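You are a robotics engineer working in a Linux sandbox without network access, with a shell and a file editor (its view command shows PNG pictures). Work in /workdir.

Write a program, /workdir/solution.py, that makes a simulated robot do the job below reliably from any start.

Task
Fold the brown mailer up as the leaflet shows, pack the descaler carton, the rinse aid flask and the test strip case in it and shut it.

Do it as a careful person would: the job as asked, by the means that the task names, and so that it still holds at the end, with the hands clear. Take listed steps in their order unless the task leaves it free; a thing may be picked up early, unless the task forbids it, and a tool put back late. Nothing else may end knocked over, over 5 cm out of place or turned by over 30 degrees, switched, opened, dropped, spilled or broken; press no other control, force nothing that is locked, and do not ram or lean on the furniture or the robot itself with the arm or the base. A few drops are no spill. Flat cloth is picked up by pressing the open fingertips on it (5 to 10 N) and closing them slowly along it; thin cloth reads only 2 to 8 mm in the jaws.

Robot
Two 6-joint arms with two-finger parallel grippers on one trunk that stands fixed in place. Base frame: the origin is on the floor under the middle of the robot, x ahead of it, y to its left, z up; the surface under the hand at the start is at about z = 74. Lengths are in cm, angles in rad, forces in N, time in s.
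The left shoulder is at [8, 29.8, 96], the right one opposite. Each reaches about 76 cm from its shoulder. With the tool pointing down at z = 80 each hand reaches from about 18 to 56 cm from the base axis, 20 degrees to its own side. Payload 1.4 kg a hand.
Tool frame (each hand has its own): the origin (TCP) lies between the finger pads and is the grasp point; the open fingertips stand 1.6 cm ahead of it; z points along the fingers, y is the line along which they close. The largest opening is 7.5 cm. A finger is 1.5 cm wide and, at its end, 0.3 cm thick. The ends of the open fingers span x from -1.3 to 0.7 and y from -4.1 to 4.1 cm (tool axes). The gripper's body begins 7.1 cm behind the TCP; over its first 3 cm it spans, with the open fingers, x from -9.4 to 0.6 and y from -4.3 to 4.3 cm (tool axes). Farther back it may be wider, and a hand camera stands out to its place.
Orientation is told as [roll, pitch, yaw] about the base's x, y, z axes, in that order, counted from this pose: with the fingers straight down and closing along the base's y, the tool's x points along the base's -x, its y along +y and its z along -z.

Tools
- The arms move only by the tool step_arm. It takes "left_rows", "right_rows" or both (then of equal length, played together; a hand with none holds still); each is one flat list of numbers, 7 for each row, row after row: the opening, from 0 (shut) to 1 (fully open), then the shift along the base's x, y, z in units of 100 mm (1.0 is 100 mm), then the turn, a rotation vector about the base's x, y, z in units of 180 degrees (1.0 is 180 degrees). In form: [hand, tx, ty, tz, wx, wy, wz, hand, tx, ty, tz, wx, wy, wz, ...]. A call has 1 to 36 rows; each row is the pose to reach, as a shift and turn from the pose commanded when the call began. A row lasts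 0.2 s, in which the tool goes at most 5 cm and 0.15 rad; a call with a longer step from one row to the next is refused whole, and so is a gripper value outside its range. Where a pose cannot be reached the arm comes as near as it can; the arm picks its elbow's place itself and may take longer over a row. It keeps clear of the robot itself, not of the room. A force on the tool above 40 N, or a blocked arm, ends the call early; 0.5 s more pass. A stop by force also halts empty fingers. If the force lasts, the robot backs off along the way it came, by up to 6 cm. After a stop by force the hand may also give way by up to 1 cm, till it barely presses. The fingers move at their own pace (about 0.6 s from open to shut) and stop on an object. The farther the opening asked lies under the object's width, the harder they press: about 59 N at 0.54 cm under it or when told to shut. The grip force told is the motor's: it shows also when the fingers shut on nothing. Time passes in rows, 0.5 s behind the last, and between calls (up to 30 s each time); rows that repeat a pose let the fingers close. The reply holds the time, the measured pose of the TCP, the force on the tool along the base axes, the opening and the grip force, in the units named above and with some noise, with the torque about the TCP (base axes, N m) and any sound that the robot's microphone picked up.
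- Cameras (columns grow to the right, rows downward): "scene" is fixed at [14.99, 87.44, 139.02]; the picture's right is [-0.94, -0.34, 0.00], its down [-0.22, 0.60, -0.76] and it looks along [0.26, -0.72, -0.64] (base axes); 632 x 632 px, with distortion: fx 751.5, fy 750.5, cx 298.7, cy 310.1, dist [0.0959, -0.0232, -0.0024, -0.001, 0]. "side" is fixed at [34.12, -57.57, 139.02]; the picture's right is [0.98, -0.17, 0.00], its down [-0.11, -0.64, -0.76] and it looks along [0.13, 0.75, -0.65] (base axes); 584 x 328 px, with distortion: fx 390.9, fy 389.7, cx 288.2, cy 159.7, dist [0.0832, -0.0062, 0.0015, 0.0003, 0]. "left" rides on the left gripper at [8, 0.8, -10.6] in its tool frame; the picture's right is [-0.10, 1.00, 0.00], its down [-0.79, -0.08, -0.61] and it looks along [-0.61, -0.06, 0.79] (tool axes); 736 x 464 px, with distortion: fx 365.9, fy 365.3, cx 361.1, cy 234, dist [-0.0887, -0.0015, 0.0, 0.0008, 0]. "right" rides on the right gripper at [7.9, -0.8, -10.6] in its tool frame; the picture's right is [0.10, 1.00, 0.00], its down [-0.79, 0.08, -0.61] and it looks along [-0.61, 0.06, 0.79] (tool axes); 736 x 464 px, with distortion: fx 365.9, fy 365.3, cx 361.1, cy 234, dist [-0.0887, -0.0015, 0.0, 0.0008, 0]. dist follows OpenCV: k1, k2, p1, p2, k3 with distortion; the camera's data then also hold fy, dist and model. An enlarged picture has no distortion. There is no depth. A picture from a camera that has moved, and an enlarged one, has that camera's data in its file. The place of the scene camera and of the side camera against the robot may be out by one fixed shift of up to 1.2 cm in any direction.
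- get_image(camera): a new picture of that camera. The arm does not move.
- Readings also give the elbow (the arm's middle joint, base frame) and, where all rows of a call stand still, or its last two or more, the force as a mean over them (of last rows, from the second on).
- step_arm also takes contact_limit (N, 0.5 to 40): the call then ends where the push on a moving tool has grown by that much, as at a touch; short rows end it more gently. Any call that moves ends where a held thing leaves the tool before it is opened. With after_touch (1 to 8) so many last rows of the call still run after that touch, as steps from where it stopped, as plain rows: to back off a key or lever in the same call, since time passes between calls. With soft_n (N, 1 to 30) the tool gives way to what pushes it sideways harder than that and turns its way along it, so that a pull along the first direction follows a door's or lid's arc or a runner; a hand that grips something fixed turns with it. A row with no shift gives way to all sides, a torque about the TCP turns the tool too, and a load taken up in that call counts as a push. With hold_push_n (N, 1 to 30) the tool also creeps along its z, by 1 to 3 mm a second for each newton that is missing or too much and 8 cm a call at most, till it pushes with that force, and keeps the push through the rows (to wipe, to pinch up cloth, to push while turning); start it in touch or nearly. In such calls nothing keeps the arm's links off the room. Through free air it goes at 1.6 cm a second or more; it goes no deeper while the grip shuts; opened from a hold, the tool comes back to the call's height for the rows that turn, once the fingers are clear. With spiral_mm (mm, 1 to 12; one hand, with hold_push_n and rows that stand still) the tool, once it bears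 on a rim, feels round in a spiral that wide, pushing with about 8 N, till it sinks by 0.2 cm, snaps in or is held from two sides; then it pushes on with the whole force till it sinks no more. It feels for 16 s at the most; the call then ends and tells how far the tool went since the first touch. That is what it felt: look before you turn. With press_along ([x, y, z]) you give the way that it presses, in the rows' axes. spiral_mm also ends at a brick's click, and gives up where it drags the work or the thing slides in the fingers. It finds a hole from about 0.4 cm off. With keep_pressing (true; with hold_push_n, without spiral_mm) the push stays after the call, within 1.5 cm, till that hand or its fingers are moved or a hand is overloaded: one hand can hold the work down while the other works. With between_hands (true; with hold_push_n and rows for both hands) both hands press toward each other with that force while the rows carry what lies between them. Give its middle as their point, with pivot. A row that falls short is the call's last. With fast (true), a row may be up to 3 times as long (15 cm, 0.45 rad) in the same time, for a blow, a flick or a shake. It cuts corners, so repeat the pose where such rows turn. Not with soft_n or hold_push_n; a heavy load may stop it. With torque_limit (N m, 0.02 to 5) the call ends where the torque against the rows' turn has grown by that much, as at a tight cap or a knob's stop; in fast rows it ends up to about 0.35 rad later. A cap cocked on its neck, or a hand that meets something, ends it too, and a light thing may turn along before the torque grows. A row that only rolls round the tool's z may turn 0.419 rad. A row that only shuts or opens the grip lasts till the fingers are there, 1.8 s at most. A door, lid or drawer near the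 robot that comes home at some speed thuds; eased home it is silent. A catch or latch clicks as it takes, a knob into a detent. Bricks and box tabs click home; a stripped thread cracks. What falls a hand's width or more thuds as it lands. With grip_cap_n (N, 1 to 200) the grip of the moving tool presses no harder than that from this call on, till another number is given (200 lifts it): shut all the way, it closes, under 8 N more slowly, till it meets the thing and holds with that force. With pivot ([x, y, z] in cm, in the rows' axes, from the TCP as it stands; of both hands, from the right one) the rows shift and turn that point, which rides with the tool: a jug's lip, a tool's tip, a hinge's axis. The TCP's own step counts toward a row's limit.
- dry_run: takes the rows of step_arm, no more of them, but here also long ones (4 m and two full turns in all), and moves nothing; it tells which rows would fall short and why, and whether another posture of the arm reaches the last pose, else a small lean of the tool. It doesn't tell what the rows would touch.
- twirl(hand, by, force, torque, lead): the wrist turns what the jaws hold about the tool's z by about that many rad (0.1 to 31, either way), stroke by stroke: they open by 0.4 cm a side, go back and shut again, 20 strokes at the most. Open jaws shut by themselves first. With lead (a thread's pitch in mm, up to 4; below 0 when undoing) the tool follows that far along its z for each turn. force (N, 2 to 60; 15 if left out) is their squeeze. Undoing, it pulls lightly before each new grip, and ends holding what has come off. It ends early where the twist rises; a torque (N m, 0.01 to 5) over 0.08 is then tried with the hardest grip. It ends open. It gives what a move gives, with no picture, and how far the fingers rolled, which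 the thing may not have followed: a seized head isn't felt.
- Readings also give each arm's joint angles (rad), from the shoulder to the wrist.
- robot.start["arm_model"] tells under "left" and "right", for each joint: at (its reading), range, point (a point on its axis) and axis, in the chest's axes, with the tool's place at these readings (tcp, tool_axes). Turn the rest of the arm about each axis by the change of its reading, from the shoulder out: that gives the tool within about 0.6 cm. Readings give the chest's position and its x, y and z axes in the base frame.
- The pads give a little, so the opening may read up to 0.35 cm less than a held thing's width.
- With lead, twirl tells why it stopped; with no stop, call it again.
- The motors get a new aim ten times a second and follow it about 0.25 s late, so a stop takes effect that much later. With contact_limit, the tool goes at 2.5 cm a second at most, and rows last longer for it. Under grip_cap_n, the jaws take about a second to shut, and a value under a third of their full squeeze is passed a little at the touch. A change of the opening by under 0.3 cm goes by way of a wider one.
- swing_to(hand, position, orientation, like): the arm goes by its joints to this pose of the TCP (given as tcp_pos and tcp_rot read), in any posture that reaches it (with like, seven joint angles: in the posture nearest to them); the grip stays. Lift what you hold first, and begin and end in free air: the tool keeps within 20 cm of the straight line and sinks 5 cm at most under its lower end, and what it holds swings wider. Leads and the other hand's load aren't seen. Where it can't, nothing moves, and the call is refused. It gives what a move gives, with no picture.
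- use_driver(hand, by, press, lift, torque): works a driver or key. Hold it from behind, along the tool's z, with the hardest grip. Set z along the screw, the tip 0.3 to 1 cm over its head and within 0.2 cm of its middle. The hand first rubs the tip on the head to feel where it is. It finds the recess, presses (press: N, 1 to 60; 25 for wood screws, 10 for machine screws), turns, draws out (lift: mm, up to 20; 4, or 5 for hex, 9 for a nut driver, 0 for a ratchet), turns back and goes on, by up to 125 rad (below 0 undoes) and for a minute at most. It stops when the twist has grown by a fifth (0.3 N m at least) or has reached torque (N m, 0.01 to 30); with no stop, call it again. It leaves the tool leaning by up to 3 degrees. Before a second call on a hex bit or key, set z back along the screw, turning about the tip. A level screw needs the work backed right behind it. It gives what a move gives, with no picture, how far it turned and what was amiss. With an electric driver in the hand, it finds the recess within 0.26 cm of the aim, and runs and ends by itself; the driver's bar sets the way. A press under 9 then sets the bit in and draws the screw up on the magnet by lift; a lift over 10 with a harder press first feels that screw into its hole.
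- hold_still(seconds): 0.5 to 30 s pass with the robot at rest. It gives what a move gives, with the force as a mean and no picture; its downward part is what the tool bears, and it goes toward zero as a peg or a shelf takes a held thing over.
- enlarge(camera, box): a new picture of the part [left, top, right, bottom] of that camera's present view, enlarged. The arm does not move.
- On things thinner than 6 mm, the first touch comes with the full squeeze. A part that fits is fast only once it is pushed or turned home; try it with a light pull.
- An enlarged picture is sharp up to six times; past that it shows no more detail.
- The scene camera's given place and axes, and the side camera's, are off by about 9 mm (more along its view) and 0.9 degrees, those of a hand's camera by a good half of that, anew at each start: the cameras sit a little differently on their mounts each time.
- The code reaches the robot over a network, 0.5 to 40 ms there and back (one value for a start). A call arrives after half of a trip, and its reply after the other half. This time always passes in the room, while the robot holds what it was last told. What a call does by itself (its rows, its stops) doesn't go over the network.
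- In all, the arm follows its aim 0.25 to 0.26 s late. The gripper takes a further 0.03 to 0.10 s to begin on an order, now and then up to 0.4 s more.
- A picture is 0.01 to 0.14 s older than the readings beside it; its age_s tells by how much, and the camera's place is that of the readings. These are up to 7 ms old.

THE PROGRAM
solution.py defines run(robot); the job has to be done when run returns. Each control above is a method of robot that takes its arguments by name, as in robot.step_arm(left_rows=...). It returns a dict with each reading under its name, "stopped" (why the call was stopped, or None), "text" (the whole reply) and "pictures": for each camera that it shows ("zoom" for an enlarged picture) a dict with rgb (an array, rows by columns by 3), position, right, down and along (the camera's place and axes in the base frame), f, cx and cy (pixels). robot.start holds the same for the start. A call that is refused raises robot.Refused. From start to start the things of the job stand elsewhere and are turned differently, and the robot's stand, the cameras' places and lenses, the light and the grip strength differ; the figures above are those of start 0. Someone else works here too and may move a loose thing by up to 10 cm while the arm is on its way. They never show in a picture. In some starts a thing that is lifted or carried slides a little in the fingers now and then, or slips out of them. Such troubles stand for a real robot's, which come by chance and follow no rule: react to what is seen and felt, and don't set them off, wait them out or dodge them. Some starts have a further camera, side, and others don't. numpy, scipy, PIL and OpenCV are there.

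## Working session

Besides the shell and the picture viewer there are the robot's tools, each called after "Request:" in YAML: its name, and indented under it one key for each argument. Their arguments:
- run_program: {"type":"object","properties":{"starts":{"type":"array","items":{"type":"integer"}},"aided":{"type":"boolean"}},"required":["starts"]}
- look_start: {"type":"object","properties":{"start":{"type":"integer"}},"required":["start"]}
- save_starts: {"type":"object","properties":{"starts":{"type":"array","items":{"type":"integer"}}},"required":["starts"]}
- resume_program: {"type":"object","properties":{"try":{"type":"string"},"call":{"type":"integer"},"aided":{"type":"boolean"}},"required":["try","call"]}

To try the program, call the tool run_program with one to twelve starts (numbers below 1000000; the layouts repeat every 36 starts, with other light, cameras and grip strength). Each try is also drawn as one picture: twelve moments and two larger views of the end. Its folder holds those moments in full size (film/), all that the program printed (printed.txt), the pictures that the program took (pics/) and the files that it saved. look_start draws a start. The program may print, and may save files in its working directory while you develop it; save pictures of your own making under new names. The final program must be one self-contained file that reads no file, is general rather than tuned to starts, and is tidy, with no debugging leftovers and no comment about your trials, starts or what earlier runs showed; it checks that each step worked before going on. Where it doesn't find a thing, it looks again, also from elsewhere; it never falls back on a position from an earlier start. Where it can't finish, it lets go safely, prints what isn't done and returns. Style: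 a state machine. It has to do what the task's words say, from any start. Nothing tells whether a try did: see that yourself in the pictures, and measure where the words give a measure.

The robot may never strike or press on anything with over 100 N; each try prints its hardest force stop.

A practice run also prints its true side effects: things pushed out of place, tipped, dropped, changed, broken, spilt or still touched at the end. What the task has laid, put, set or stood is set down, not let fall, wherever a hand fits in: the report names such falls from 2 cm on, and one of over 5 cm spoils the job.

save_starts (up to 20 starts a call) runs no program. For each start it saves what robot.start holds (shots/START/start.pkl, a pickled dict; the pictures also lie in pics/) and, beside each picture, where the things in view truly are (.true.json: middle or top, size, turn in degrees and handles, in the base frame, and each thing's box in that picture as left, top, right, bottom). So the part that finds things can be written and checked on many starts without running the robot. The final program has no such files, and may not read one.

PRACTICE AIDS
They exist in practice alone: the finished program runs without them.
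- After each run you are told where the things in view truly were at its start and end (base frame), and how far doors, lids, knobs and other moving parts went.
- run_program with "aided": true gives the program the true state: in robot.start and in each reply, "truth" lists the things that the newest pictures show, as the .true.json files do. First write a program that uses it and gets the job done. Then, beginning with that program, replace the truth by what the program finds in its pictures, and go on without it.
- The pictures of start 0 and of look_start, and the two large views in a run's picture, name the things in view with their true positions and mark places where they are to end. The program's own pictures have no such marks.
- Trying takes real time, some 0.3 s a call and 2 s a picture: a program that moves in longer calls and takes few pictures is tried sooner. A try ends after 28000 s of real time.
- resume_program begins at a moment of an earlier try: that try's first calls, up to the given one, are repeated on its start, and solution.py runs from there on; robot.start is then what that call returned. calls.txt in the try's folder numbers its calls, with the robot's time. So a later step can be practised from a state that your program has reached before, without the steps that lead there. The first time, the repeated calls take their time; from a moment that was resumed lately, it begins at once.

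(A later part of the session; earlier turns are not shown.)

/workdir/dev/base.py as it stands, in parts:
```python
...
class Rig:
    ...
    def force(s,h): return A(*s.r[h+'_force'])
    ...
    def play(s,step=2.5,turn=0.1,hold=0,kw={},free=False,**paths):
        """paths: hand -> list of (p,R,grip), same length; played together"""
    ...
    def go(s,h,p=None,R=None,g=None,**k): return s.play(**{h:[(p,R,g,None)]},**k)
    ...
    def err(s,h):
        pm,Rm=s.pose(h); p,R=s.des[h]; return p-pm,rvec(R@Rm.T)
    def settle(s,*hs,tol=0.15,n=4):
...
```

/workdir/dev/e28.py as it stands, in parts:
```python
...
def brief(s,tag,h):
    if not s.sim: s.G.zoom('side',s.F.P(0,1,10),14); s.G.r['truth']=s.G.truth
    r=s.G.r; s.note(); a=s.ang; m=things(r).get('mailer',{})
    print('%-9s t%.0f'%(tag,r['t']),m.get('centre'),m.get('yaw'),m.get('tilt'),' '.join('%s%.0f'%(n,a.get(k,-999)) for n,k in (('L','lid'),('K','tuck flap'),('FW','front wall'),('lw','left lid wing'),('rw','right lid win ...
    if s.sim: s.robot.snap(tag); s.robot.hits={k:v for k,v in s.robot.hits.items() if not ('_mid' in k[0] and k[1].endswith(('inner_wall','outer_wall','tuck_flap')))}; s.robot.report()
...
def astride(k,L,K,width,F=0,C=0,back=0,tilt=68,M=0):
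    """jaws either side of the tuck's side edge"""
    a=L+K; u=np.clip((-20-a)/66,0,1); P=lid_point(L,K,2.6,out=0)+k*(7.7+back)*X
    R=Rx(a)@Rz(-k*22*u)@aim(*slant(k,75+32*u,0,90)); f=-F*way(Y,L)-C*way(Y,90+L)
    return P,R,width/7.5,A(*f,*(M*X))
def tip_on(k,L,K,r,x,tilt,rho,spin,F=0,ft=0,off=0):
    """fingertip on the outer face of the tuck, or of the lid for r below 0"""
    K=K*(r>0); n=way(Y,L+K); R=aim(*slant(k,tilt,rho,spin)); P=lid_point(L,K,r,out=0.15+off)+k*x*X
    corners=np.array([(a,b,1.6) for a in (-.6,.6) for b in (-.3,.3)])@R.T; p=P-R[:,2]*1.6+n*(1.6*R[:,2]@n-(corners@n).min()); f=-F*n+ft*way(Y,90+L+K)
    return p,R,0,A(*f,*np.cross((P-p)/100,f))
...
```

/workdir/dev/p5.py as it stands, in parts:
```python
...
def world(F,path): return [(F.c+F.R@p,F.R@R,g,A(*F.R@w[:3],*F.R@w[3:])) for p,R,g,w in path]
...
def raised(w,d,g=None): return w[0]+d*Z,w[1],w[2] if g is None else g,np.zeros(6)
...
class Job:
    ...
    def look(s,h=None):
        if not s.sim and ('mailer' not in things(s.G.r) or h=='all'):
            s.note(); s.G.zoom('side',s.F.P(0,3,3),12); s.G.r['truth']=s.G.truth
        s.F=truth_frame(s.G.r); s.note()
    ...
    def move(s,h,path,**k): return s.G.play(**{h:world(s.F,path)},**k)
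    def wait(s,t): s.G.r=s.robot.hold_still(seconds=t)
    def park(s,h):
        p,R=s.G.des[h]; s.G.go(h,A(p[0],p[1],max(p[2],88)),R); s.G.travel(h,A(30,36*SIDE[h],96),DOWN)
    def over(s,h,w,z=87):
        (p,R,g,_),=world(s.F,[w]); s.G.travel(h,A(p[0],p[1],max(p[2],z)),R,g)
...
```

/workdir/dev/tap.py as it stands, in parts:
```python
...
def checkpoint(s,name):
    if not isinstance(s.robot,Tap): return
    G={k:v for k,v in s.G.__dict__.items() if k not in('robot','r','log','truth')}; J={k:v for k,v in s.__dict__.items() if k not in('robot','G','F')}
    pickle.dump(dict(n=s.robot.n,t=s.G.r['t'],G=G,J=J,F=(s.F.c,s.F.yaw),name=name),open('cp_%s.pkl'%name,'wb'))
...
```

View /workdir/view/m.png

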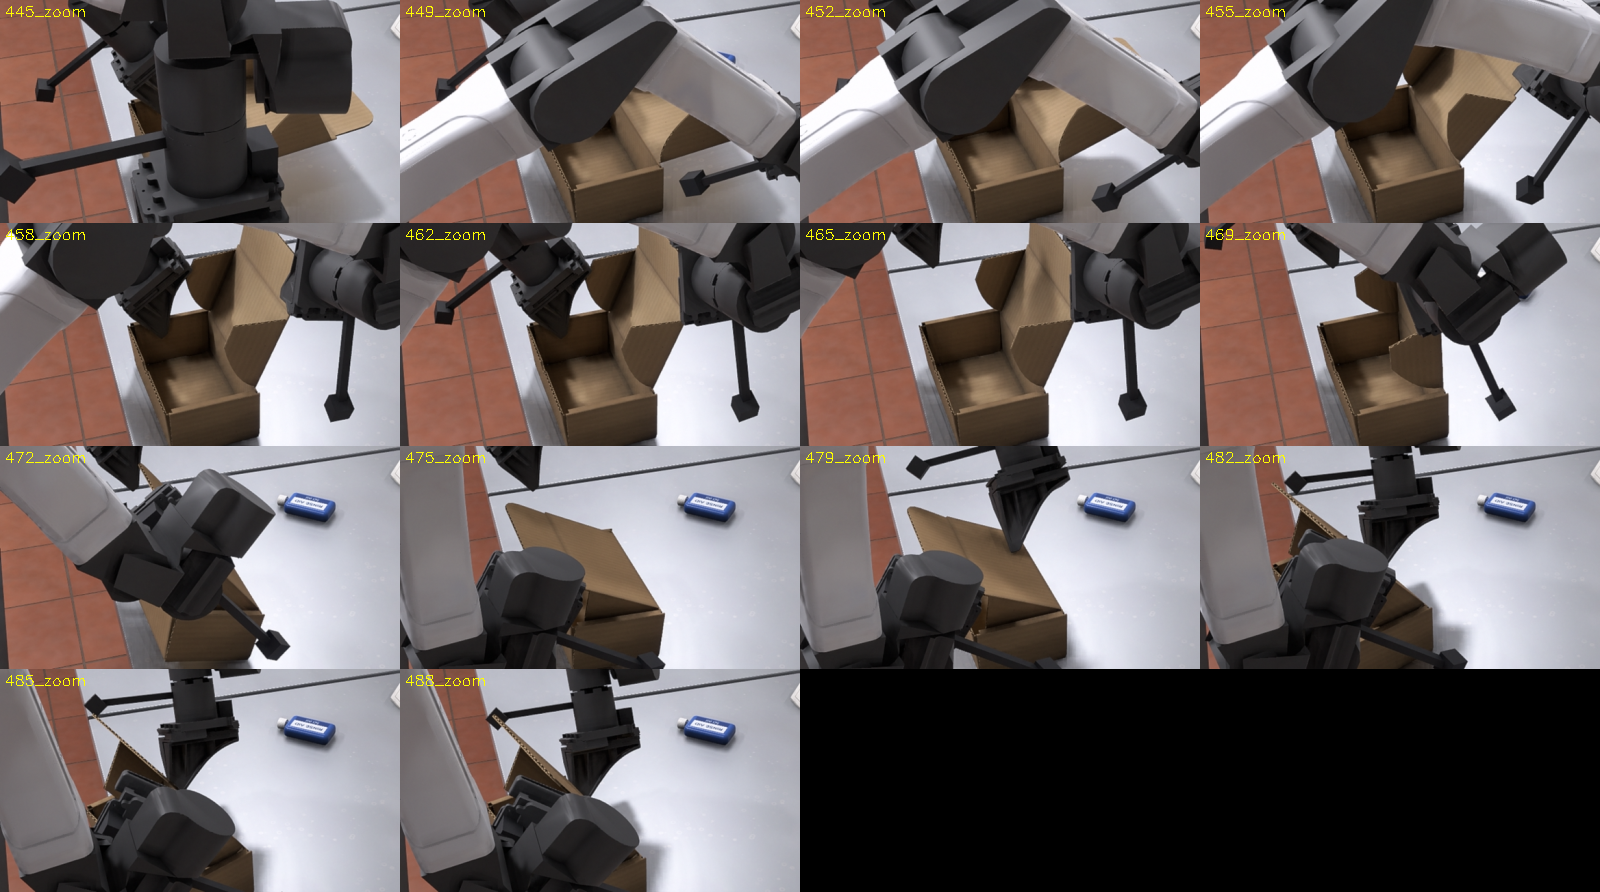

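```bash
cd /workdir; cat dev/mk.py dev/f1.py dev/tap.py 2>/dev/null; cat dev/e9.py dev/e14.py dev/e16.py dev/e26.py dev/e27.py
```

```text
import sys,glob,base64,pickle
src=''.join(open('/workdir/dev/%s.py'%f).read() for f in sys.argv[1].split()+['tap']); st=''
if len(sys.argv)>2:
    f,=glob.glob('/workdir/runs/%s*/cp_%s.pkl'%(sys.argv[2],sys.argv[3])); b=open(f,'rb').read(); st=base64.b64encode(b).decode(); d=pickle.loads(b)
    print(f.split('/')[-2],'call',d['n'],'t',d['t'],[l for l in open(f.rsplit('/',1)[0]+'/calls.txt') if l.startswith('%d '%d['n'])])
open('/workdir/solution.py','w').write(src+'STATE=%r\n'%st)
def fine(s,tag,h):
    s.note(); a=s.ang; n=h+' '; O,T,I=a[n+'outer wall'],a[n+'wall top'],a[n+'inner wall']
    x=9.82+6.91*cs(O)+0.68*cs(O+T)+7.06*cs(O+T+I); z=0.15+6.91*sn(O)+0.68*sn(O+T)+7.06*sn(O+T+I); r=s.G.r
    print('%-9s t%.0f O%.1f T%.1f I%.1f tab x%.2f z%.2f'%(tag,r['t'],O,T,I,x,z),'BW',a['back wall'],'FW',a['front wall'],'e',s.F.R.T@s.G.err(h)[0],'F',np.round(s.F.R.T@s.G.force(h)),'g',r[h+'_gripper_width'],r[h+'_gripper_force'])
def straddle(k,width,z,t=0,f=(0,0,0),x=9.97):
    return W(A(k*x,-0.4,z),-way(k*X,90-t),Y,width/7.5,f,k*X,22)
def notch(k,t,width,push=0,z=3.9,inward=2):
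    o=k*X; p,R,g,_=W(A(k*9.97,-0.4,z),-way(o,90-t),Y,width/7.5,jaw=o,lean=22); f=-push*Z-inward*o
    return p,R,g,A(*f,*np.cross((A(k*9.4,-0.4,7)-p)/100,f))
class Tap:
    """dev: counts calls, saves and restores checkpoints"""
    def __init__(s,robot): s._r=robot; s.n=0; s.start=robot.start; s.Refused=robot.Refused
    def __getattr__(s,k):
        f=getattr(s._r,k)
        def call(**kw): s.n+=1; return f(**kw)
        return call
def checkpoint(s,name):
    if not isinstance(s.robot,Tap): return
    G={k:v for k,v in s.G.__dict__.items() if k not in('robot','r','log','truth')}; J={k:v for k,v in s.__dict__.items() if k not in('robot','G','F')}
    pickle.dump(dict(n=s.robot.n,t=s.G.r['t'],G=G,J=J,F=(s.F.c,s.F.yaw),name=name),open('cp_%s.pkl'%name,'wb'))
def begin(robot):
    import base64
    s=Job(Tap(robot))
    if STATE:
        d=pickle.loads(base64.b64decode(STATE)); s.G.__dict__.update(d['G']); s.__dict__.update(d['J']); s.robot.n+=d['n']; s.F=Frame(*d['F'])
        print('resumed',d['name'],d['t'],s.G.r['t'])
    else: s.G.off={'left':A(-0.49,-0.5,0.67,-0.31,-0.21,-0.12)*D,'right':A(-0.6,-0.52,0.48,-0.13,-0.97,0.41)*D}
    return s
def front(s):
    s.park('left')
    h,m=s.wedge('front wall',150,[((x,y),0) for x in (3.5,7) for y in (-1,1)]); w=m['back'][-1]; s.move(h,[drawn(w,6,0.6)]); s.let_go(OTHER[h]); s.park(OTHER[h]); s.look(); s.mark('front'); s.shot()
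    grip=clamp(A(4*(1 if h=='right' else -1),-5.39,4.6),-Z,X*(-1 if h=='right' else 1),0)
    s.over(h,drawn(grip,6,0.6)); s.move(h,[drawn(grip,6,0.6),opened(grip,0.6)],free=True); s.move(h,[grip],hold=4); s.mark('gripped',h)
    s.carry(h,grip,(34,0),-90); s.move(h,[opened(grip,0.4)],hold=2); s.move(h,[drawn(grip,6,0.4)]); s.park(h); s.look(); s.mark('placed'); s.shot(); checkpoint(s,'placed')
def wing(s,k,top=168):
    h=HAND[k]; s.pry(h+' lid wing',(h,))
    h,m=s.wedge(h+' lid wing',top,[((-k*x,y),0) for x in (3,6) for y in (15,17.5)],(h,),6); s.move(h,[drawn(m['back'][-1],6,0.6)]); s.let_go(OTHER[h]); s.park(OTHER[h]); s.park(h); s.look(); s.mark('wing'); s.shot()
def crank(s,h,grip,steps):
    C=A(0,12.3,0.15); path=[]
    for w,l,down in steps:
        Mw=0.317*(0.47*w+5)*D; Ml=0.29*(0.47*(w-l)+5)*D; top=A(0,5.39,0.15)+6.91*way(Y,w)
        p,=turned([grip],C,Rx(l),top-C); f=(Mw+Ml)/0.069*way(Y,w+90)-down*way(Y,w)
        path.append(loaded(p,f,np.cross((top-p[0])/100,f)-Ml*X))
    s.move(h,path,step=1)
def back(s):
    s.hold('left',holder((-5.5,-0.2),Y,25,g=0.2)); grip=clamp(A(8.72,16.3,2.0),-Z,Y,25)
    s.over('right',drawn(grip,7,0.6)); s.move('right',[drawn(grip,7,0.6),opened(grip,0.6)],free=True); s.G.settle('right'); s.move('right',[grip],hold=4); s.mark('gripped','right'); checkpoint(s,'wing')
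    for st in ((15,0,0),(30,0,0),(50,0,0),(70,0,2),(90,0,4)):
        crank(s,'right',grip,[st]); s.mark('crank %d'%st[0],'right')
    s.shot(); checkpoint(s,'crank90')
def work(s):
    front(s); wing(s,1); checkpoint(s,'wing1'); back(s)
def run(robot): work(begin(robot))
def place(s,c,h='left'):
    k=-SIDE[h]; a=s.ang.get('front wall',84); grip=clamp(A(4*k,-5.39,0.15)+4.5*way(-Y,a),-way(-Y,a),-k*X,0)
    s.over(h,drawn(grip,6,0.6)); s.move(h,[drawn(grip,6,0.6),opened(grip,0.6)],free=True); s.move(h,[grip],hold=4); s.mark('gripped',h)
    s.carry(h,grip,c,-90); s.move(h,[opened(grip,0.4)],hold=2); s.move(h,[drawn(grip,7,0.4)]); s.look('all'); s.mark('placed')
def wing(s,k,top=168):
    h=HAND[k]; s.pry(h+' lid wing',(h,))
    h,m=s.wedge(h+' lid wing',top,[((-k*x,y),0) for x in (3,6) for y in (15,17.5)],(h,),6); s.move(h,[drawn(m['back'][-1],6,0.6)]); s.let_go(OTHER[h]); s.park(OTHER[h]); s.park(h); s.look('all'); s.mark('wing'); s.shot()
def crank_at(grip,w,l,down,u=1):
    C=A(0,12.3,0.15); Mw=u*0.38*(0.47*w+5)*D; Ml=u*0.35*(0.47*(w-l)+5)*D; top=A(0,5.39,0.15)+6.91*way(Y,w)
    p,=turned([grip],C,Rx(l),top-C); f=(Mw+Ml)/0.069*way(Y,w+90)-down*way(Y,w)
    return loaded(p,f,np.cross((top-p[0])/100*A(0,1,1),f)-Ml*X)
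def back(s):
    h='right'; s.hold('left',holder((-6,-0.8),Y,22,g=0.2)); grip=clamp(A(8.72,16.3,2.0),-Z,Y,24)
    s.over(h,drawn(grip,7,0.6)); s.move(h,[drawn(grip,7,0.6),opened(grip,0.6)],free=True); s.G.settle(h); s.move(h,[grip],hold=4); s.mark('gripped',h)
    s.move(h,[crank_at(grip,*st) for st in ((15,0,0),(30,0,0),(50,0,0),(70,0,2),(90,0,4))],step=1); s.mark('crank 90',h)
    s.move(h,[crank_at(grip,*st) for st in ((100,2,6),(110,4,9))],step=1); s.mark('crank 110',h); s.let_go('left'); s.park('left'); s.mark('free',h); checkpoint(s,'crank110')
    for st in ((125,7,8),(138,10,6),(150,14,3),(158,18,2)): s.move(h,[crank_at(grip,*st)],step=1); s.mark('crank %d'%st[0],h)
    s.shot(); s.wait(10); s.mark('held',h)
    for w in (140,122,106,92): p=crank_at(grip,w,8+10*(w-90)/68,2+4*(w>100),(w-90)/68); s.move(h,[p],step=1); s.mark('ease %d'%w,h)
    s.move(h,[opened(loaded(p,(0,0,0)),0.5)],hold=2); s.move(h,[drawn(p,7,0.5)]); s.park(h); s.look('all'); s.mark('back'); checkpoint(s,'back')
def ears(s,k):
    h=HAND[k]; s.hold(OTHER[h],holder((-k*20.5,0),Y,0,g=0.5) if 0 else holder((-k*20.5,0),-k*X,-10,g=1)); do_ear(s,k,1); s.look(); do_ear(s,k,-1); s.park(h); s.let_go(OTHER[h]); s.park(OTHER[h]); s.look('all'); s.mark('ears'); s.shot()
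def work(s):
    if s.sim: s.park('left'); s.park('right')
    else: wing(s,-1); place(s,(37,0)); checkpoint(s,'wings'); back(s)
    s.note(); ears(s,1); checkpoint(s,'ears1'); ears(s,-1); checkpoint(s,'ears')

def prop(s,k,N=14):
    """hand k holds its back ear so that the back wall stands upright"""
    h=HAND[k]; H=A(k*9.49,5.39,0.15)
    def w(wall,g):
        up=way(Y,wall); d=way(Y,wall+90); return W(H+3.4*d+4.4*up,-up,-d,g,lean=22)
    a=s.ang['back wall']; first=w(a,0.4)
    s.over(h,raised(first,7),90); s.move(h,[raised(first,7),first],hold=1,free=True); s.G.settle(h); s.move(h,[w(a,0)],hold=3); s.move(h,[w(91,0),loaded(w(92,0),-N*Z)],hold=1); s.mark('propped',h)
    s.held[h]=dict(leave=[w(90,0),w(88,0.3),w(88,0.3),raised(w(88,0.3),8)])
def notch(k,t,width,push=0,z=3.9,inward=2):
    o=k*X; p,R,g,_=W(A(k*9.97,-0.4,z),-way(o,90-t),Y,width/7.5,jaw=o,lean=22); f=-push*Z-inward*o
    return p,R,g,A(*f,*np.cross((A(k*9.4,-0.4,7)-p)/100,f))
def finish(s,k):
    h=HAND[k]
    s.move(h,[notch(k,40,3.1,0,4.6)],step=1); s.mark('notch',h)
    for F,z in ((8,4.2),(17,4.0),(26,3.9)): s.move(h,[notch(k,40,3.1,F,z)],step=1,hold=1); s.mark('press %d'%F,h)
    s.wait(4); s.mark('held',h)
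    s.move(h,[opened(notch(k,38,2.9,26),2.3/7.5)],kw=dict(grip_cap_n=20),hold=1); s.mark('closing',h)
    for t in (28,18,9,0):
        wd=3.3*sn(t)+0.98*cs(t); s.move(h,[opened(notch(k,t,wd,26,inward=1),(wd-0.8)/7.5)],step=1); s.mark('swing %d'%t,h)
    w=notch(k,0,0.98,26,inward=0); s.move(h,[opened(w,0)],kw=dict(grip_cap_n=200),hold=3); s.mark('shut',h); s.shot(at=(5,0,4),rad=14)
    w=notch(k,0,0.98,0,inward=0); s.move(h,[opened(w,0),opened(w,0.35),opened(w,0.35),raised(w,8,0.35)],hold=1); s.mark('left')
def start_roll(s,k):
    h=HAND[k]; m=roll(k); s.over(h,m['over'][0],88); s.move(h,m['over'],hold=1,free=True); s.G.settle(h); s.move(h,m['meet'],step=0.5,hold=1); s.mark('met',h)
    for part in ('lift','curl','home'): s.move(h,m[part],step=1); s.mark(part,h)
def work(s):
    s.note(); s.let_go('left'); s.look('all'); prop(s,-1); s.look(); start_roll(s,1); checkpoint(s,'home'); finish(s,1); checkpoint(s,'side1')
def run(robot): work(begin(robot))
def fork(k,x,z,t,width,f=(0,0,0),g=None):
    """outer fingertip at (x,z), tool tilted outward by t"""
    o=k*X; p,R,gg,_=W(A(k*x,-0.4,z),-way(o,90-t),Y,width/7.5,jaw=o,lean=22); f=A(k*f[0],0,f[2])
    return p,R,gg if g is None else g,A(*f,*np.cross((A(k*9.4,-0.4,7)-p)/100,f))
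def lead(k,x,z,t,width,f=(0,0,0)): return fork(k,x+width*cs(t),z-width*sn(t),t,width,f)
def side3(s,k):
    h=HAND[k]; m=roll(k); s.over(h,m['over'][0],88); s.move(h,m['over'],hold=1,free=True); s.G.settle(h); s.move(h,m['meet'],step=0.5,hold=1); s.mark('met',h)
    s.move(h,m['lift'],step=1); fine(s,'lift',h)
    s.move(h,[lead(k,18,6.5,45,3),lead(k,17,6.5,45,3)]); fine(s,'open',h)
    for x,z,f in ((15,7.0,(-2,0,0)),(12,8.5,(-2.5,0,0)),(9.3,8.6,(-3,0,-1)),(8.5,8.3,(-5,0,-4)),(7.9,7.9,(-4,0,-6))): s.move(h,[lead(k,x,z,45,3,f)],step=1); fine(s,'push',h)
    checkpoint(s,'home%d'%k)
    for z,f in ((5,8),(4.2,10),(3.5,14),(3.3,20),(3.2,27)): s.move(h,[fork(k,10,z,45,3,(-2,0,-f))],step=1); fine(s,'down %d'%f,h)
    s.wait(6); fine(s,'held',h); checkpoint(s,'pressed%d'%k)
    s.move(h,[fork(k,10,3.9,42,3.6,(-1,0,-3))],hold=1); fine(s,'eased',h)
    s.move(h,[fork(k,10,3.6,20,3.6,(-1,0,-2)),fork(k,10,3.0,0,3.2)]); fine(s,'upright',h); checkpoint(s,'upright%d'%k)
    s.move(h,[fork(k,10,2.6,0,2.0,(0,0,-2))]); fine(s,'2.0',h)
    s.move(h,[fork(k,10,2.4,0,1.0,(0,0,-6),0)],hold=2); fine(s,'shut',h)
    s.move(h,[fork(k,10,2.4,0,1.0,g=wd/7.5) for wd in (0.45,0.6,0.7,0.8,0.87,0.94,1.0,1.07,1.15,1.3,1.6)]); fine(s,'ramp',h)
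    s.move(h,[fork(k,10.7,2.4,0,2.6),fork(k,10.7,9.5,0,2.6)]); fine(s,'left',h); checkpoint(s,'caught%d'%k)
def work(s):
    k=-1; h='left'
    side3(s,k); s.park(h); s.let_go('right'); s.park('right'); s.look('all'); s.mark('side'); checkpoint(s,'side2')
def run(robot): work(begin(robot))
def grip_wall(s,k,N=12):
    h=HAND[k]; w=lambda z,g,f=0:W(A(k*9.48,0,z),-Z,Y,g,-f*Z,lean=22)
    s.over(h,w(10,0.4),88); s.move(h,[w(10,0.4),w(4,0.4)],hold=1,free=True); s.G.settle(h); s.move(h,[w(4,0)],hold=3); s.move(h,[w(4,0,N)],hold=1); s.mark('wall held',h)
    s.held[h]=dict(leave=[w(4,0),w(4,0.4),w(4,0.4),w(11,0.4)])
def finish(s,k):
    h=HAND[k]
    s.move(h,[fork(k,10,3.6,24,3.2,(-1,0,-2))],kw=dict(grip_cap_n=200)); fine(s,'eased',h)
    s.let_go('right'); grip_wall(s,-k); s.look()
    s.move(h,[fork(k,10.6,2.8,-8,3.2)]); fine(s,'upright',h); checkpoint(s,'upright%d'%k)
    s.move(h,[fork(k,10.6,2.8,-8,1.6,(0,0,-4),0)],hold=2); fine(s,'shut',h)
    s.move(h,[fork(k,10.6,2.6,-8,1.6,(0,0,-7),0)],kw=dict(grip_cap_n=12),hold=2); fine(s,'cap12',h)
    s.move(h,[fork(k,10.7,1.7,-8,1.6,(0,0,-14),0)],step=0.3); fine(s,'slid',h)
    s.move(h,[fork(k,10.7,1.7,-8,1.6,g=wd/7.5) for wd in (0.6,0.8,1.0,1.2,1.4,1.6,1.8,2.0,2.3)],kw=dict(grip_cap_n=200)); fine(s,'ramp',h)
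    s.move(h,[fork(k,11,2.4,0,2.8),fork(k,11,9.5,0,2.8)]); fine(s,'left',h); checkpoint(s,'caught%d'%k)
    w=lambda z,f=0:W(A(k*9.3,-0.4,z),-Z,Y,0,-f*Z,lean=22)
    s.move(h,[w(8.8),w(8.2)],hold=2,free=True); s.G.settle(h); s.move(h,[w(7.5,3),w(7.3,17)],step=0.4,hold=2); fine(s,'pressed',h)
    s.move(h,[w(7.3),w(12)],hold=1); fine(s,'left',h)
def work(s):
    k=-1; h='left'
    finish(s,k); s.park(h); s.let_go('right'); s.park('right'); s.look('all'); s.mark('side'); checkpoint(s,'side2')
```

```bash
cd /workdir; cat > dev/e29.py <<'E'
def work(s):
    k=1; h='right'; o='left'; s.look('all')
    s.move(h,[astride(k,65,-12,0,4,0),astride(k,78,-25,0,5,-1)],step=1); brief(s,'pulled',h); s.look()
    back=lambda L,F,off=0,ft=0,u=6.5:tip_on(-k,L,0,u-10.46,2,42,0,0,F,ft,off)
    s.move(o,[raised(back(76,0,1.5),2),back(76,0,0.8)],free=True,step=2); s.move(o,[back(78,3),back(88,9,0,-1)],step=0.5); brief(s,'backed',o)
    s.move(h,[astride(k,80,-25,0),astride(k,80,-25,4),astride(k,80,-25,4)]); brief(s,'open',o); s.move(h,[astride(k,80,-25,4,back=5)]); brief(s,'off',o)
    p,R=s.G.des[h]; s.G.go(h,p+8*Z); s.park(h); s.move(o,[back(90,12)],step=0.5); brief(s,'down',o); s.look(); checkpoint(s,'down')
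    s.wait(10); brief(s,'held',o)
    for L in (80,70,60,50,40): s.move(o,[back(L,3*(L>45))],step=0.7); brief(s,'up %d'%L,o)
    s.move(o,[back(40,0,4)]); brief(s,'free',o); s.wait(5); brief(s,'free',o); checkpoint(s,'rest')
E
sim/run dev/mk.py "base p5 f1 e28 e29" 048 cranked
```

```text
048_start20 call 408 t 719.2 ['408 719.2 s enlarge\n']
```

Request:
resume_program:
  try: "048_start20"
  call: 408
  aided: true

```text
start 20: the program crashed; ended at 726 s after 9 calls; force stops 0; side effects: kit box lid is still touched; kit box flap is still touched; picture: runs/049_start20/film.png
truly, at the start (base frame, cm): brown mailer middle [41.6, -2.1, 74.1], turned -83.0 degrees; descaler carton middle [42.7, -38.3, 74.9], turned -108.0 degrees; brown mailer inside top [42.0, -2.0, 74.3], turned -83.0 degrees; rinse aid flask middle [62.6, 20.5, 75.0], turned 138.0 degrees; test strip case middle [63.7, -33.5, 74.8], turned 97.0 degrees; brown mailer right front ear middle [34.5, -15.0, 74.1], turned to -0.0 degrees (shut 90.0, open 0.0); brown mailer front wall middle [32.9, -3.2, 74.1], turned to -0.0 degrees (shut 90.0, open 0.0); brown mailer right outer wall middle [43.3, -15.3, 74.1], turned to -0.0 degrees (shut 90.0, open 0.0); brown mailer right wall top middle [43.7, -19.0, 74.1], turned to 0.0 degrees (shut 90.0, open 0.0); brown mailer right inner wall middle [44.2, -22.7, 74.1], turned to 0.0 degrees (shut 90.0, open 0.0); brown mailer right back ear middle [51.7, -12.8, 74.1], turned to 0.0 degrees (shut 90.0, open 0.0); brown mailer left inner wall middle [39.1, 18.6, 74.1], turned to 0.0 degrees (shut 90.0, open 0.0); cream pot middle [63.3, 61.0, 77.1], turned 90.0 degrees; brown mailer left front ear middle [31.5, 8.6, 74.1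], turned to -0.0 degrees (shut 90.0, open 0.0); brown mailer back wall middle [50.4, -1.0, 74.1], turned to -0.0 degrees (shut 90.0, open 0.0); brown mailer left wall top middle [39.5, 14.9, 74.1], turned to 0.0 degrees (shut 90.0, open 0.0)
truly, at the end (base frame, cm): brown mailer middle [39.5, -1.1, 74.1], turned -88.0 degrees; descaler carton middle [42.7, -38.3, 74.9], turned -108.0 degrees; brown mailer inside top [39.9, -1.1, 74.3], turned -88.0 degrees; rinse aid flask middle [62.6, 20.5, 75.0], turned 138.0 degrees; test strip case middle [63.7, -33.5, 74.8], turned 97.0 degrees; brown mailer lid middle [39.5, -1.1, 81.0], turned to 89.8 degrees (shut 90.0, open 0.0); brown mailer left lid wing middle [39.2, 7.1, 78.5], turned to 101.8 degrees (shut 90.0, open 0.0); brown mailer left wall top middle [39.1, 8.4, 81.1], turned to 83.6 degrees (shut 90.0, open 0.0); brown mailer right front ear middle [36.6, -10.7, 77.6], turned to 89.6 degrees (shut 90.0, open 0.0); brown mailer tuck flap middle [31.9, -1.4, 82.8], turned to -40.2 degrees (shut 90.0, open 0.0); brown mailer right wall top middle [39.9, -10.6, 81.1], turned to 89.8 degrees (shut 90.0, open 0.0); brown mailer left inner wall middle [39.1, 8.1, 77.7], turned to 95.8 degrees (shut 90.0, open 0.0); brown mailer front wall middle [33.8, -1.3, 77.6], turned to 85.6 degrees (shut 90.0, open 0.0); brown mailer left front ear middle [35.8, 8.3, 77.6], turned to 89.7 degrees (shut 90.0, open 0.0); brown mailer left outer wall middle [39.1, 8.8, 77.6], turned to 89.6 degrees (shut 90.0, open 0.0); brown mailer right lid wing middle [40.0, -9.7, 78.4], turned to 91.9 degrees (shut 90.0, open 0.0)
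truly, parts that move: brown mailer right front ear turns from 90 (shut) to 0 (open) degrees: -0 at the start, -0 to 89.6 on the way, 89.6 at the end; brown mailer front wall turns from 90 (shut) to 0 (open) degrees: -0 at the start, -0 to 85.6 on the way, 85.6 at the end; brown mailer right outer wall turns from 90 (shut) to 0 (open) degrees: -0 at the start, -0 to 89.6 on the way, 89.6 at the end; brown mailer right wall top turns from 90 (shut) to 0 (open) degrees: 0 at the start, 0 to 89.9 on the way, 89.8 at the end; brown mailer right inner wall turns from 90 (shut) to 0 (open) degrees: 0 at the start, 0 to 89.6 on the way, 89.6 at the end; brown mailer right back ear turns from 90 (shut) to 0 (open) degrees: 0 at the start, 0 to 89.5 on the way, 89.5 at the end; brown mailer left inner wall turns from 90 (shut) to 0 (open) degrees: 0 at the start, 0 to 96.9 on the way, 95.8 at the end; brown mailer left front ear turns from 90 (shut) to 0 (open) degrees: -0 at the start, -0 to 90 on the way, 89.7 at the end
resumed cranked 719.2 719.2
pulled    t721 [39.9, -0.8, 74.1] -87.0 0 L82 K-28 FW86 lw102 rw92 e [-0.6  0.9  0.9] F [1. 2. 4.]
backed    t726 [39.5, -1.1, 74.1] -88.0 0 L90 K-40 FW86 lw102 rw92 e [0.3 0.4 0.5] F [-0. -2. 11.]
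Traceback (most recent call last):
  File "solution.py", line 403, in run
    def run(robot): work(begin(robot))
                    ~~~~^^^^^^^^^^^^^^
  File "solution.py", line 409, in work
    s.move(h,[astride(k,80,-25,0),astride(k,80,-25,4),astride(k,80,-25,4)]); brief(s,'open',o); s.move(h,[astride(k,80,-25,4,back=5)]); brief(s,'off',o)
    ~~~~~~^^^^^^^^^^^^^^^^^^^^^^^^^^^^^^^^^^^^^^^^^^^^^^^^^^^^^^^^^^^^^^^^^
  File "solution.py", line 294, in move
    def move(s,h,path,**k): return s.G.play(**{h:world(s.F,path)},**k)
                                   ~~~~~~~~^^^^^^^^^^^^^^^^^^^^^^^^^^^
  File "solution.py", line 100, in play
    if margin(h,p,R)<0: raise RuntimeError('out of reach %s %s %s'%(h,p,ik(h,p,R)))
                        ^^^^^^^^^^^^^^^^^^^^^^^^^^^^^^^^^^^^^^^^^^^^^^^^^^^^^^^^^^^
RuntimeError: out of reach right [33.27 -8.86 84.37] [ 0.27  0.67  2.85 -1.61  0.46 -1.28]
```

```bash
cd /workdir; sed -i 's/astride(k,80,-25,/astride(k,82,-35,/g' dev/e29.py; sim/run dev/mk.py "base p5 f1 e28 e29" 048 cranked
```

```text
048_start20 call 408 t 719.2 ['408 719.2 s enlarge\n']
```

Request:
resume_program:
  try: "048_start20"
  call: 408
  aided: true

```text
start 20: the program ran to its end; ended at 759 s after 45 calls; force stops 0; side effects: none; picture: runs/050_start20/film.png
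truly, at the start (base frame, cm): brown mailer middle [41.6, -2.1, 74.1], turned -83.0 degrees; descaler carton middle [42.7, -38.3, 74.9], turned -108.0 degrees; brown mailer inside top [42.0, -2.0, 74.3], turned -83.0 degrees; rinse aid flask middle [62.6, 20.5, 75.0], turned 138.0 degrees; test strip case middle [63.7, -33.5, 74.8], turned 97.0 degrees; brown mailer right front ear middle [34.5, -15.0, 74.1], turned to -0.0 degrees (shut 90.0, open 0.0); brown mailer front wall middle [32.9, -3.2, 74.1], turned to -0.0 degrees (shut 90.0, open 0.0); brown mailer right outer wall middle [43.3, -15.3, 74.1], turned to -0.0 degrees (shut 90.0, open 0.0); brown mailer right wall top middle [43.7, -19.0, 74.1], turned to 0.0 degrees (shut 90.0, open 0.0); brown mailer right inner wall middle [44.2, -22.7, 74.1], turned to 0.0 degrees (shut 90.0, open 0.0); brown mailer right back ear middle [51.7, -12.8, 74.1], turned to 0.0 degrees (shut 90.0, open 0.0); brown mailer left inner wall middle [39.1, 18.6, 74.1], turned to 0.0 degrees (shut 90.0, open 0.0); cream pot middle [63.3, 61.0, 77.1], turned 90.0 degrees; brown mailer left front ear middle [31.5, 8.6, 74.1], turned to -0.0 degrees (shut 90.0, open 0.0); brown mailer back wall middle [50.4, -1.0, 74.1], turned to -0.0 degrees (shut 90.0, open 0.0); brown mailer left wall top middle [39.5, 14.9, 74.1], turned to 0.0 degrees (shut 90.0, open 0.0)
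truly, at the end (base frame, cm): brown mailer middle [40.0, -1.1, 74.1], turned -83.0 degrees; descaler carton middle [42.7, -38.3, 74.9], turned -108.0 degrees; brown mailer inside top [40.4, -1.0, 74.3], turned -83.0 degrees; rinse aid flask middle [62.6, 20.5, 75.0], turned 138.0 degrees; test strip case middle [63.7, -33.5, 74.8], turned 97.0 degrees; brown mailer lid middle [41.9, -0.8, 85.1], turned to 38.3 degrees (shut 90.0, open 0.0); brown mailer tuck flap middle [37.5, -1.4, 92.0], turned to -17.5 degrees (shut 90.0, open 0.0); brown mailer left lid wing middle [39.0, 7.1, 83.5], turned to 101.7 degrees (shut 90.0, open 0.0); brown mailer left wall top middle [38.9, 8.4, 81.1], turned to 83.6 degrees (shut 90.0, open 0.0); brown mailer back wall middle [45.3, -0.4, 77.6], turned to 91.1 degrees (shut 90.0, open 0.0); brown mailer right lid wing middle [41.0, -9.6, 83.5], turned to 91.9 degrees (shut 90.0, open 0.0); brown mailer left inner wall middle [38.9, 8.0, 77.7], turned to 95.8 degrees (shut 90.0, open 0.0); brown mailer left outer wall middle [38.8, 8.7, 77.6], turned to 89.6 degrees (shut 90.0, open 0.0); brown mailer right wall top middle [41.2, -10.5, 81.1], turned to 89.8 degrees (shut 90.0, open 0.0); brown mailer left front ear middle [35.6, 8.0, 77.7], turned to 89.7 degrees (shut 90.0, open 0.0); brown mailer front wall middle [34.3, -1.8, 77.6], turned to 84.6 degrees (shut 90.0, open 0.0)
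truly, parts that move: brown mailer right front ear turns from 90 (shut) to 0 (open) degrees: -0 at the start, -0 to 89.6 on the way, 89.6 at the end; brown mailer front wall turns from 90 (shut) to 0 (open) degrees: -0 at the start, -0 to 85.6 on the way, 84.6 at the end; brown mailer right outer wall turns from 90 (shut) to 0 (open) degrees: -0 at the start, -0 to 89.6 on the way, 89.6 at the end; brown mailer right wall top turns from 90 (shut) to 0 (open) degrees: 0 at the start, 0 to 89.8 on the way, 89.8 at the end; brown mailer right inner wall turns from 90 (shut) to 0 (open) degrees: 0 at the start, 0 to 89.6 on the way, 89.6 at the end; brown mailer right back ear turns from 90 (shut) to 0 (open) degrees: 0 at the start, 0 to 0 on the way, 0 at the end; brown mailer left inner wall turns from 90 (shut) to 0 (open) degrees: 0 at the start, 0 to 95.8 on the way, 95.8 at the end; brown mailer left front ear turns from 90 (shut) to 0 (open) degrees: -0 at the start, -0 to 89.7 on the way, 89.7 at the end
resumed cranked 719.2 719.2
pulled    t721 [39.9, -0.8, 74.1] -86.0 0 L82 K-28 FW86 lw102 rw92 e [-0.6  0.9  0.9] F [0. 2. 4.]
backed    t726 [39.5, -1.1, 74.1] -87.0 0 L89 K-40 FW86 lw102 rw92 e [0.3 0.6 0.5] F [-1. -2. 11.]
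open      t727 [39.6, -1.1, 74.1] -87.0 0 L90 K-32 FW85 lw102 rw92 e [0.3 0.4 0.6] F [-1. -1. 10.]
off       t728 [40.2, -1.2, 74.1] -83.0 0 L90 K-22 FW85 lw102 rw92 e [ 0.1 -0.   0.5] F [-1. -1. 11.]
down      t737 [40.2, -1.2, 74.1] -83.0 0 L90 K-22 FW85 lw102 rw92 e [ 0.1 -0.   0.4] F [-2. -1. 14.]
held      t748 [40.2, -1.2, 74.1] -83.0 0 L90 K-22 FW85 lw102 rw92 e [ 0.1 -0.   0.3] F [-1. -1. 14.]
up 80     t749 [40.2, -1.1, 74.1] -83.0 0 L88 K-18 FW85 lw102 rw92 e [0.5 0.3 1. ] F [2. 3. 0.]
up 70     t750 [40.1, -1.0, 74.1] -83.0 0 L79 K-18 FW85 lw102 rw92 e [0.6 0.6 1. ] F [-0. -1. -1.]
up 60     t751 [40.0, -1.0, 74.1] -83.0 0 L72 K-18 FW85 lw102 rw92 e [0.6 0.9 1.2] F [-0. -1. -1.]
up 50     t752 [40.0, -1.1, 74.1] -83.0 0 L59 K-18 FW85 lw102 rw92 e [0.4 1.1 0.7] F [-2. -4.  0.]
up 40     t753 [40.0, -1.1, 74.1] -83.0 0 L38 K-18 FW85 lw102 rw92 e [ 0.  -0.1 -0.2] F [-1. -4. -0.]
free      t754 [40.0, -1.1, 74.1] -83.0 0 L38 K-18 FW85 lw102 rw92 e [-0.2 -0.5 -0.6] F [-1. -4. -0.]
free      t759 [40.0, -1.1, 74.1] -83.0 0 L38 K-18 FW85 lw102 rw92 e [ 0.1 -0.  -0.1] F [-2. -4. -0.]
```

```bash
cd /workdir; cat > dev/e30.py <<'E'
def work(s):
    k=1; h='right'; o='left'; s.look('all')
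    front=lambda L,K,rho,F=0,ft=0,off=0,r=4.8:tip_on(k,L,K,r,1.5,35,rho,90,F,ft,off)
    back=lambda L,F,off=0,ft=0,u=3.3:tip_on(-k,L,0,u-10.46,2,42,0,0,F,ft,off)
    top=lambda L,F,off=0:tip_on(k,L,0,-1.5,2.5,25,0,90,F,0,off)
    s.over(h,top(90,0,5),88); s.move(h,[top(90,0,5),top(90,0,1)],free=True); s.move(h,[top(90,3),top(90,8)],step=0.5); brief(s,'top',h)
    s.move(o,[back(90,0,0,0,6.5),back(90,0,1.5,0,6.5),back(90,0,1.5),back(90,0,0.8)],free=True); s.G.settle(o); s.move(o,[back(90,3),back(90,13)],step=0.5); brief(s,'back',o)
    s.move(h,[top(90,0),top(90,0,2),front(88,-20,0,off=2.5),front(88,-18,0,off=0.3)]); brief(s,'moved',h); s.look(); checkpoint(s,'ready')
    for L,K,rho,F,ft,N in ((88,12,0,4,0,13),(88,32,0,6,0,13),(88,52,0,6,0,13),(86,76,8,6,0,12),(80,88,14,6,0,10),(70,98,18,6,-1,8),(60,103,20,6,-2,8),(50,108,24,6,-2,8),(47,114,26,6,-2,8),(54,113,26,6,-1,9),(62,107,26,4,1,14)):
        s.G.play(step=1,**{h:world(s.F,[front(L,K,rho,F,ft)]),o:world(s.F,[back(L,N)])}); brief(s,'L%d K%d'%(L,K),h); print('     left',np.round(s.F.R.T@s.G.err(o)[0],1),np.round(s.F.R.T@s.G.force(o)))
    checkpoint(s,'entered'); w=front(62,98,26); s.G.play(step=1,**{h:world(s.F,[w]),o:world(s.F,[back(66,18)])}); brief(s,'left',o)
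    s.move(o,[back(80,18),back(88,18)],step=0.4); brief(s,'pushed',o)
    s.move(h,[raised(w,7),top(66,0,1.5)]); s.move(h,[top(70,4),top(90,8),top(90,15)],step=1); brief(s,'pressed',h); s.move(o,[back(88,0),back(88,0,5)]); s.park(o)
    s.wait(10); brief(s,'held',h); s.move(h,[top(90,0),top(90,0,6)],step=1); s.park(h); s.look('all'); brief(s,'shut',h); s.wait(20); s.look('all'); brief(s,'later',h)
E
sim/run dev/mk.py "base p5 f1 e28 e30" 050 down
```

```text
050_start20 call 429 t 737.2 ['429 737.2 s enlarge\n']
```

Request:
resume_program:
  try: "050_start20"
  call: 429
  aided: true

```text
start 20: the program ran to its end; ended at 816 s after 79 calls; force stops 0; side effects: none; picture: runs/051_start20/film.png
truly, at the start (base frame, cm): brown mailer middle [41.6, -2.1, 74.1], turned -83.0 degrees; descaler carton middle [42.7, -38.3, 74.9], turned -108.0 degrees; brown mailer inside top [42.0, -2.0, 74.3], turned -83.0 degrees; rinse aid flask middle [62.6, 20.5, 75.0], turned 138.0 degrees; test strip case middle [63.7, -33.5, 74.8], turned 97.0 degrees; brown mailer right front ear middle [34.5, -15.0, 74.1], turned to -0.0 degrees (shut 90.0, open 0.0); brown mailer front wall middle [32.9, -3.2, 74.1], turned to -0.0 degrees (shut 90.0, open 0.0); brown mailer right outer wall middle [43.3, -15.3, 74.1], turned to -0.0 degrees (shut 90.0, open 0.0); brown mailer right wall top middle [43.7, -19.0, 74.1], turned to 0.0 degrees (shut 90.0, open 0.0); brown mailer right inner wall middle [44.2, -22.7, 74.1], turned to 0.0 degrees (shut 90.0, open 0.0); brown mailer right back ear middle [51.7, -12.8, 74.1], turned to 0.0 degrees (shut 90.0, open 0.0); brown mailer left inner wall middle [39.1, 18.6, 74.1], turned to 0.0 degrees (shut 90.0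, open 0.0); cream pot middle [63.3, 61.0, 77.1], turned 90.0 degrees; brown mailer left front ear middle [31.5, 8.6, 74.1], turned to -0.0 degrees (shut 90.0, open 0.0); brown mailer back wall middle [50.4, -1.0, 74.1], turned to -0.0 degrees (shut 90.0, open 0.0); brown mailer left wall top middle [39.5, 14.9, 74.1], turned to 0.0 degrees (shut 90.0, open 0.0)
truly, at the end (base frame, cm): brown mailer middle [47.1, 3.8, 74.1], turned -44.0 degrees; descaler carton middle [42.7, -38.3, 74.9], turned -108.0 degrees; rinse aid flask middle [62.6, 20.5, 75.0], turned 138.0 degrees; test strip case middle [63.7, -33.5, 74.8], turned 97.0 degrees; brown mailer left wall top middle [40.2, 10.4, 81.1], turned to 83.6 degrees (shut 90.0, open 0.0); brown mailer left lid wing middle [41.2, 9.5, 83.4], turned to 101.4 degrees (shut 90.0, open 0.0); brown mailer left outer wall middle [40.0, 10.6, 77.6], turned to 89.6 degrees (shut 90.0, open 0.0); brown mailer left inner wall middle [40.5, 10.1, 77.7], turned to 95.8 degrees (shut 90.0, open 0.0); brown mailer left front ear middle [38.2, 8.3, 77.4], turned to 89.5 degrees (shut 90.0, open 0.0); brown mailer lid middle [48.4, 5.1, 85.0], turned to 39.3 degrees (shut 90.0, open 0.0); brown mailer tuck flap middle [44.5, 1.1, 91.2], turned to 3.6 degrees (shut 90.0, open 0.0); brown mailer back wall middle [50.8, 7.6, 77.6], turned to 91.1 degrees (shut 90.0, open 0.0); linen caddy middle [53.7, -63.5, 76.0], turned 0.0 degrees; brown mailer front wall middle [43.3, -0.1, 77.6], turned to 91.1 degrees (shut 90.0, open 0.0); brown mailer right front ear middle [51.8, -5.0, 77.4], turned to 89.5 degrees (shut 90.0, open 0.0); brown mailer right lid wing middle [53.2, -2.3, 83.4], turned to 91.9 degrees (shut 90.0, open 0.0)
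truly, parts that move: brown mailer right front ear turns from 90 (shut) to 0 (open) degrees: -0 at the start, -0 to 89.6 on the way, 89.5 at the end; brown mailer front wall turns from 90 (shut) to 0 (open) degrees: -0 at the start, -0 to 91.1 on the way, 91.1 at the end; brown mailer right outer wall turns from 90 (shut) to 0 (open) degrees: -0 at the start, -0 to 89.6 on the way, 89.6 at the end; brown mailer right wall top turns from 90 (shut) to 0 (open) degrees: 0 at the start, 0 to 89.8 on the way, 89.7 at the end; brown mailer right inner wall turns from 90 (shut) to 0 (open) degrees: 0 at the start, 0 to 89.7 on the way, 89.7 at the end; brown mailer right back ear turns from 90 (shut) to 0 (open) degrees: 0 at the start, 0 to 0 on the way, 0 at the end; brown mailer left inner wall turns from 90 (shut) to 0 (open) degrees: 0 at the start, 0 to 95.8 on the way, 95.8 at the end; brown mailer left front ear turns from 90 (shut) to 0 (open) degrees: -0 at the start, -0 to 89.7 on the way, 89.5 at the end
resumed down 737.2 737.2
top       t744 [40.2, -1.2, 74.1] -83.0 0 L90 K-28 FW85 lw102 rw92 e [-0.5  0.7  0.1] F [ 1. -3. 12.]
back      t752 [40.2, -1.2, 74.1] -83.0 0 L90 K-28 FW84 lw102 rw92 e [0.3 0.3 0.4] F [-2. -1. 17.]
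moved     t754 [40.2, -1.2, 74.1] -83.0 0 L90 K-22 FW84 lw102 rw92 e [-0.8 -0.1 -0.4] F [0. 1. 1.]
L88 K12   t755 [40.2, -1.2, 74.1] -83.0 0 L87 K14 FW84 lw102 rw92 e [-0.7 -0.6 -0. ] F [3. 1. 7.]
     left [0.3 0.3 0.4] [-2.  1. 14.]
L88 K32   t756 [40.2, -1.2, 74.1] -83.0 0 L84 K43 FW87 lw102 rw92 e [-0.7 -0.9 -0.3] F [-0. -4.  8.]
     left [0.3 0.3 0.2] [-0. -0. 13.]
L88 K52   t757 [40.5, -1.1, 74.1] -82.0 0 L86 K49 FW91 lw102 rw92 e [-1.   0.8  1.2] F [ 1. -6.  2.]
     left [0.4 0.2 0.3] [ 1.  1. 12.]
L86 K76   t758 [41.8, -0.8, 74.1] -78.0 0 L86 K53 FW91 lw102 rw92 e [-1.3  0.4  0.8] F [ 2. -4.  3.]
     left [ 0.6 -0.8  0.3] [-2.  2. 10.]
L80 K88   t759 [43.0, -0.4, 74.2] -72.0 0 L87 K45 FW91 lw102 rw92 e [-1.9  0.   1.1] F [ 1. -2. -4.]
     left [ 0.6 -1.3  0.5] [-1.  2.  7.]
L70 K98   t760 [44.9, 1.0, 74.1] -61.0 0 L87 K17 FW91 lw102 rw92 e [-2.2 -0.8  0.4] F [ 2. -0. -3.]
     left [ 0.8 -1.1  0.9] [-3.  4.  4.]
L60 K103  t760 [45.4, 2.8, 74.1] -53.0 0 L86 K-11 FW91 lw102 rw92 e [-1.8 -2.  -0.8] F [ 1. -1. -3.]
     left [1.2 0.7 1.4] [-1.  0.  3.]
L50 K108  t761 [45.6, 3.1, 74.1] -51.0 0 L84 K-24 FW91 lw102 rw92 e [-1.7 -2.2 -1.1] F [ 1. -0. -2.]
     left [1.1 1.7 1.4] [-3. -1.  3.]
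L47 K114  t762 [45.6, 3.2, 74.1] -49.0 0 L83 K-26 FW91 lw102 rw92 e [-1.7 -2.1 -1.2] F [ 1.  0. -2.]
     left [1.  2.  1.4] [-3. -1.  5.]
L54 K113  t763 [45.0, 4.0, 74.1] -43.0 0 L88 K-24 FW91 lw102 rw92 e [-1.9 -2.2 -0.7] F [ 2. -2.  0.]
     left [1.3 2.4 1.9] [-1.  4.  4.]
L62 K107  t764 [44.5, 3.8, 74.2] -44.0 0 L88 K-5 FW91 lw102 rw92 e [-1.8 -1.5  0. ] F [ 3. -0.  3.]
     left [1.3 2.7 1.7] [-2.  6. 11.]
left      t765 [44.3, 3.8, 74.3] -43.0 1 L88 K-3 FW91 lw102 rw92 e [1.2 3.  1.6] F [ 1.  5. 14.]
pushed    t767 [44.3, 3.8, 74.1] -43.0 0 L88 K-3 FW91 lw102 rw92 e [1.3 2.2 0.4] F [-6. -1. 25.]
pressed   t771 [44.3, 3.7, 74.1] -43.0 0 L88 K-3 FW91 lw102 rw92 e [-2.8  2.9  3.9] F [1. 1. 2.]
held      t788 [46.0, 3.0, 74.1] -43.0 0 L77 K4 FW91 lw101 rw92 e [-3.   3.1  4.1] F [ 0. -0.  2.]
shut      t795 [47.1, 3.8, 74.1] -44.0 0 L39 K4 FW91 lw101 rw92 e [-0.7  0.5 -0.3] F [2. 1. 1.]
later     t816 [47.1, 3.8, 74.1] -44.0 0 L39 K4 FW91 lw101 rw92 e [-0.4  0.7 -0.3] F [1. 1. 1.]
```

```bash
cd /workdir; cat > dev/e31.py <<'E'
def work(s):
    k=1; h='right'; o='left'; s.look('all')
    front=lambda L,K,rho,F=0,ft=0,off=0,r=5.0:tip_on(k,L,K,r,1.0,35,rho,90,F,ft,off)
    back=lambda L,F,off=0,ft=0,u=3.3:tip_on(-k,L,0,u-10.46,2,42,0,0,F,ft,off)
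    top=lambda L,F,off=0:tip_on(k,L,0,-1.5,2.5,25,0,90,F,0,off)
    for L,K,rho,F,ft,N in ((87,12,0,4,0,11),(83,32,0,5,0,9),(77,52,0,5,-1,8),(70,74,8,5,-2,8),(62,90,14,5,-2,8),(54,100,20,5,-2,8),(48,108,24,5,-2,8),(46,114,26,6,-2,8),(54,113,26,6,-1,9),(62,107,26,4,1,14)):
        s.G.play(step=1,**{h:world(s.F,[front(L,K,rho,F,ft)]),o:world(s.F,[back(L,N)])}); brief(s,'L%d K%d'%(L,K),h); print('     left',np.round(s.F.R.T@s.G.err(o)[0],1),np.round(s.F.R.T@s.G.force(o))); s.look()
    checkpoint(s,'entered')
E
sim/run dev/mk.py "base p5 f1 e28 e31" 051 ready
```

```text
051_start20 call 447 t 753.5 ['447 753.5 s enlarge\n']
```

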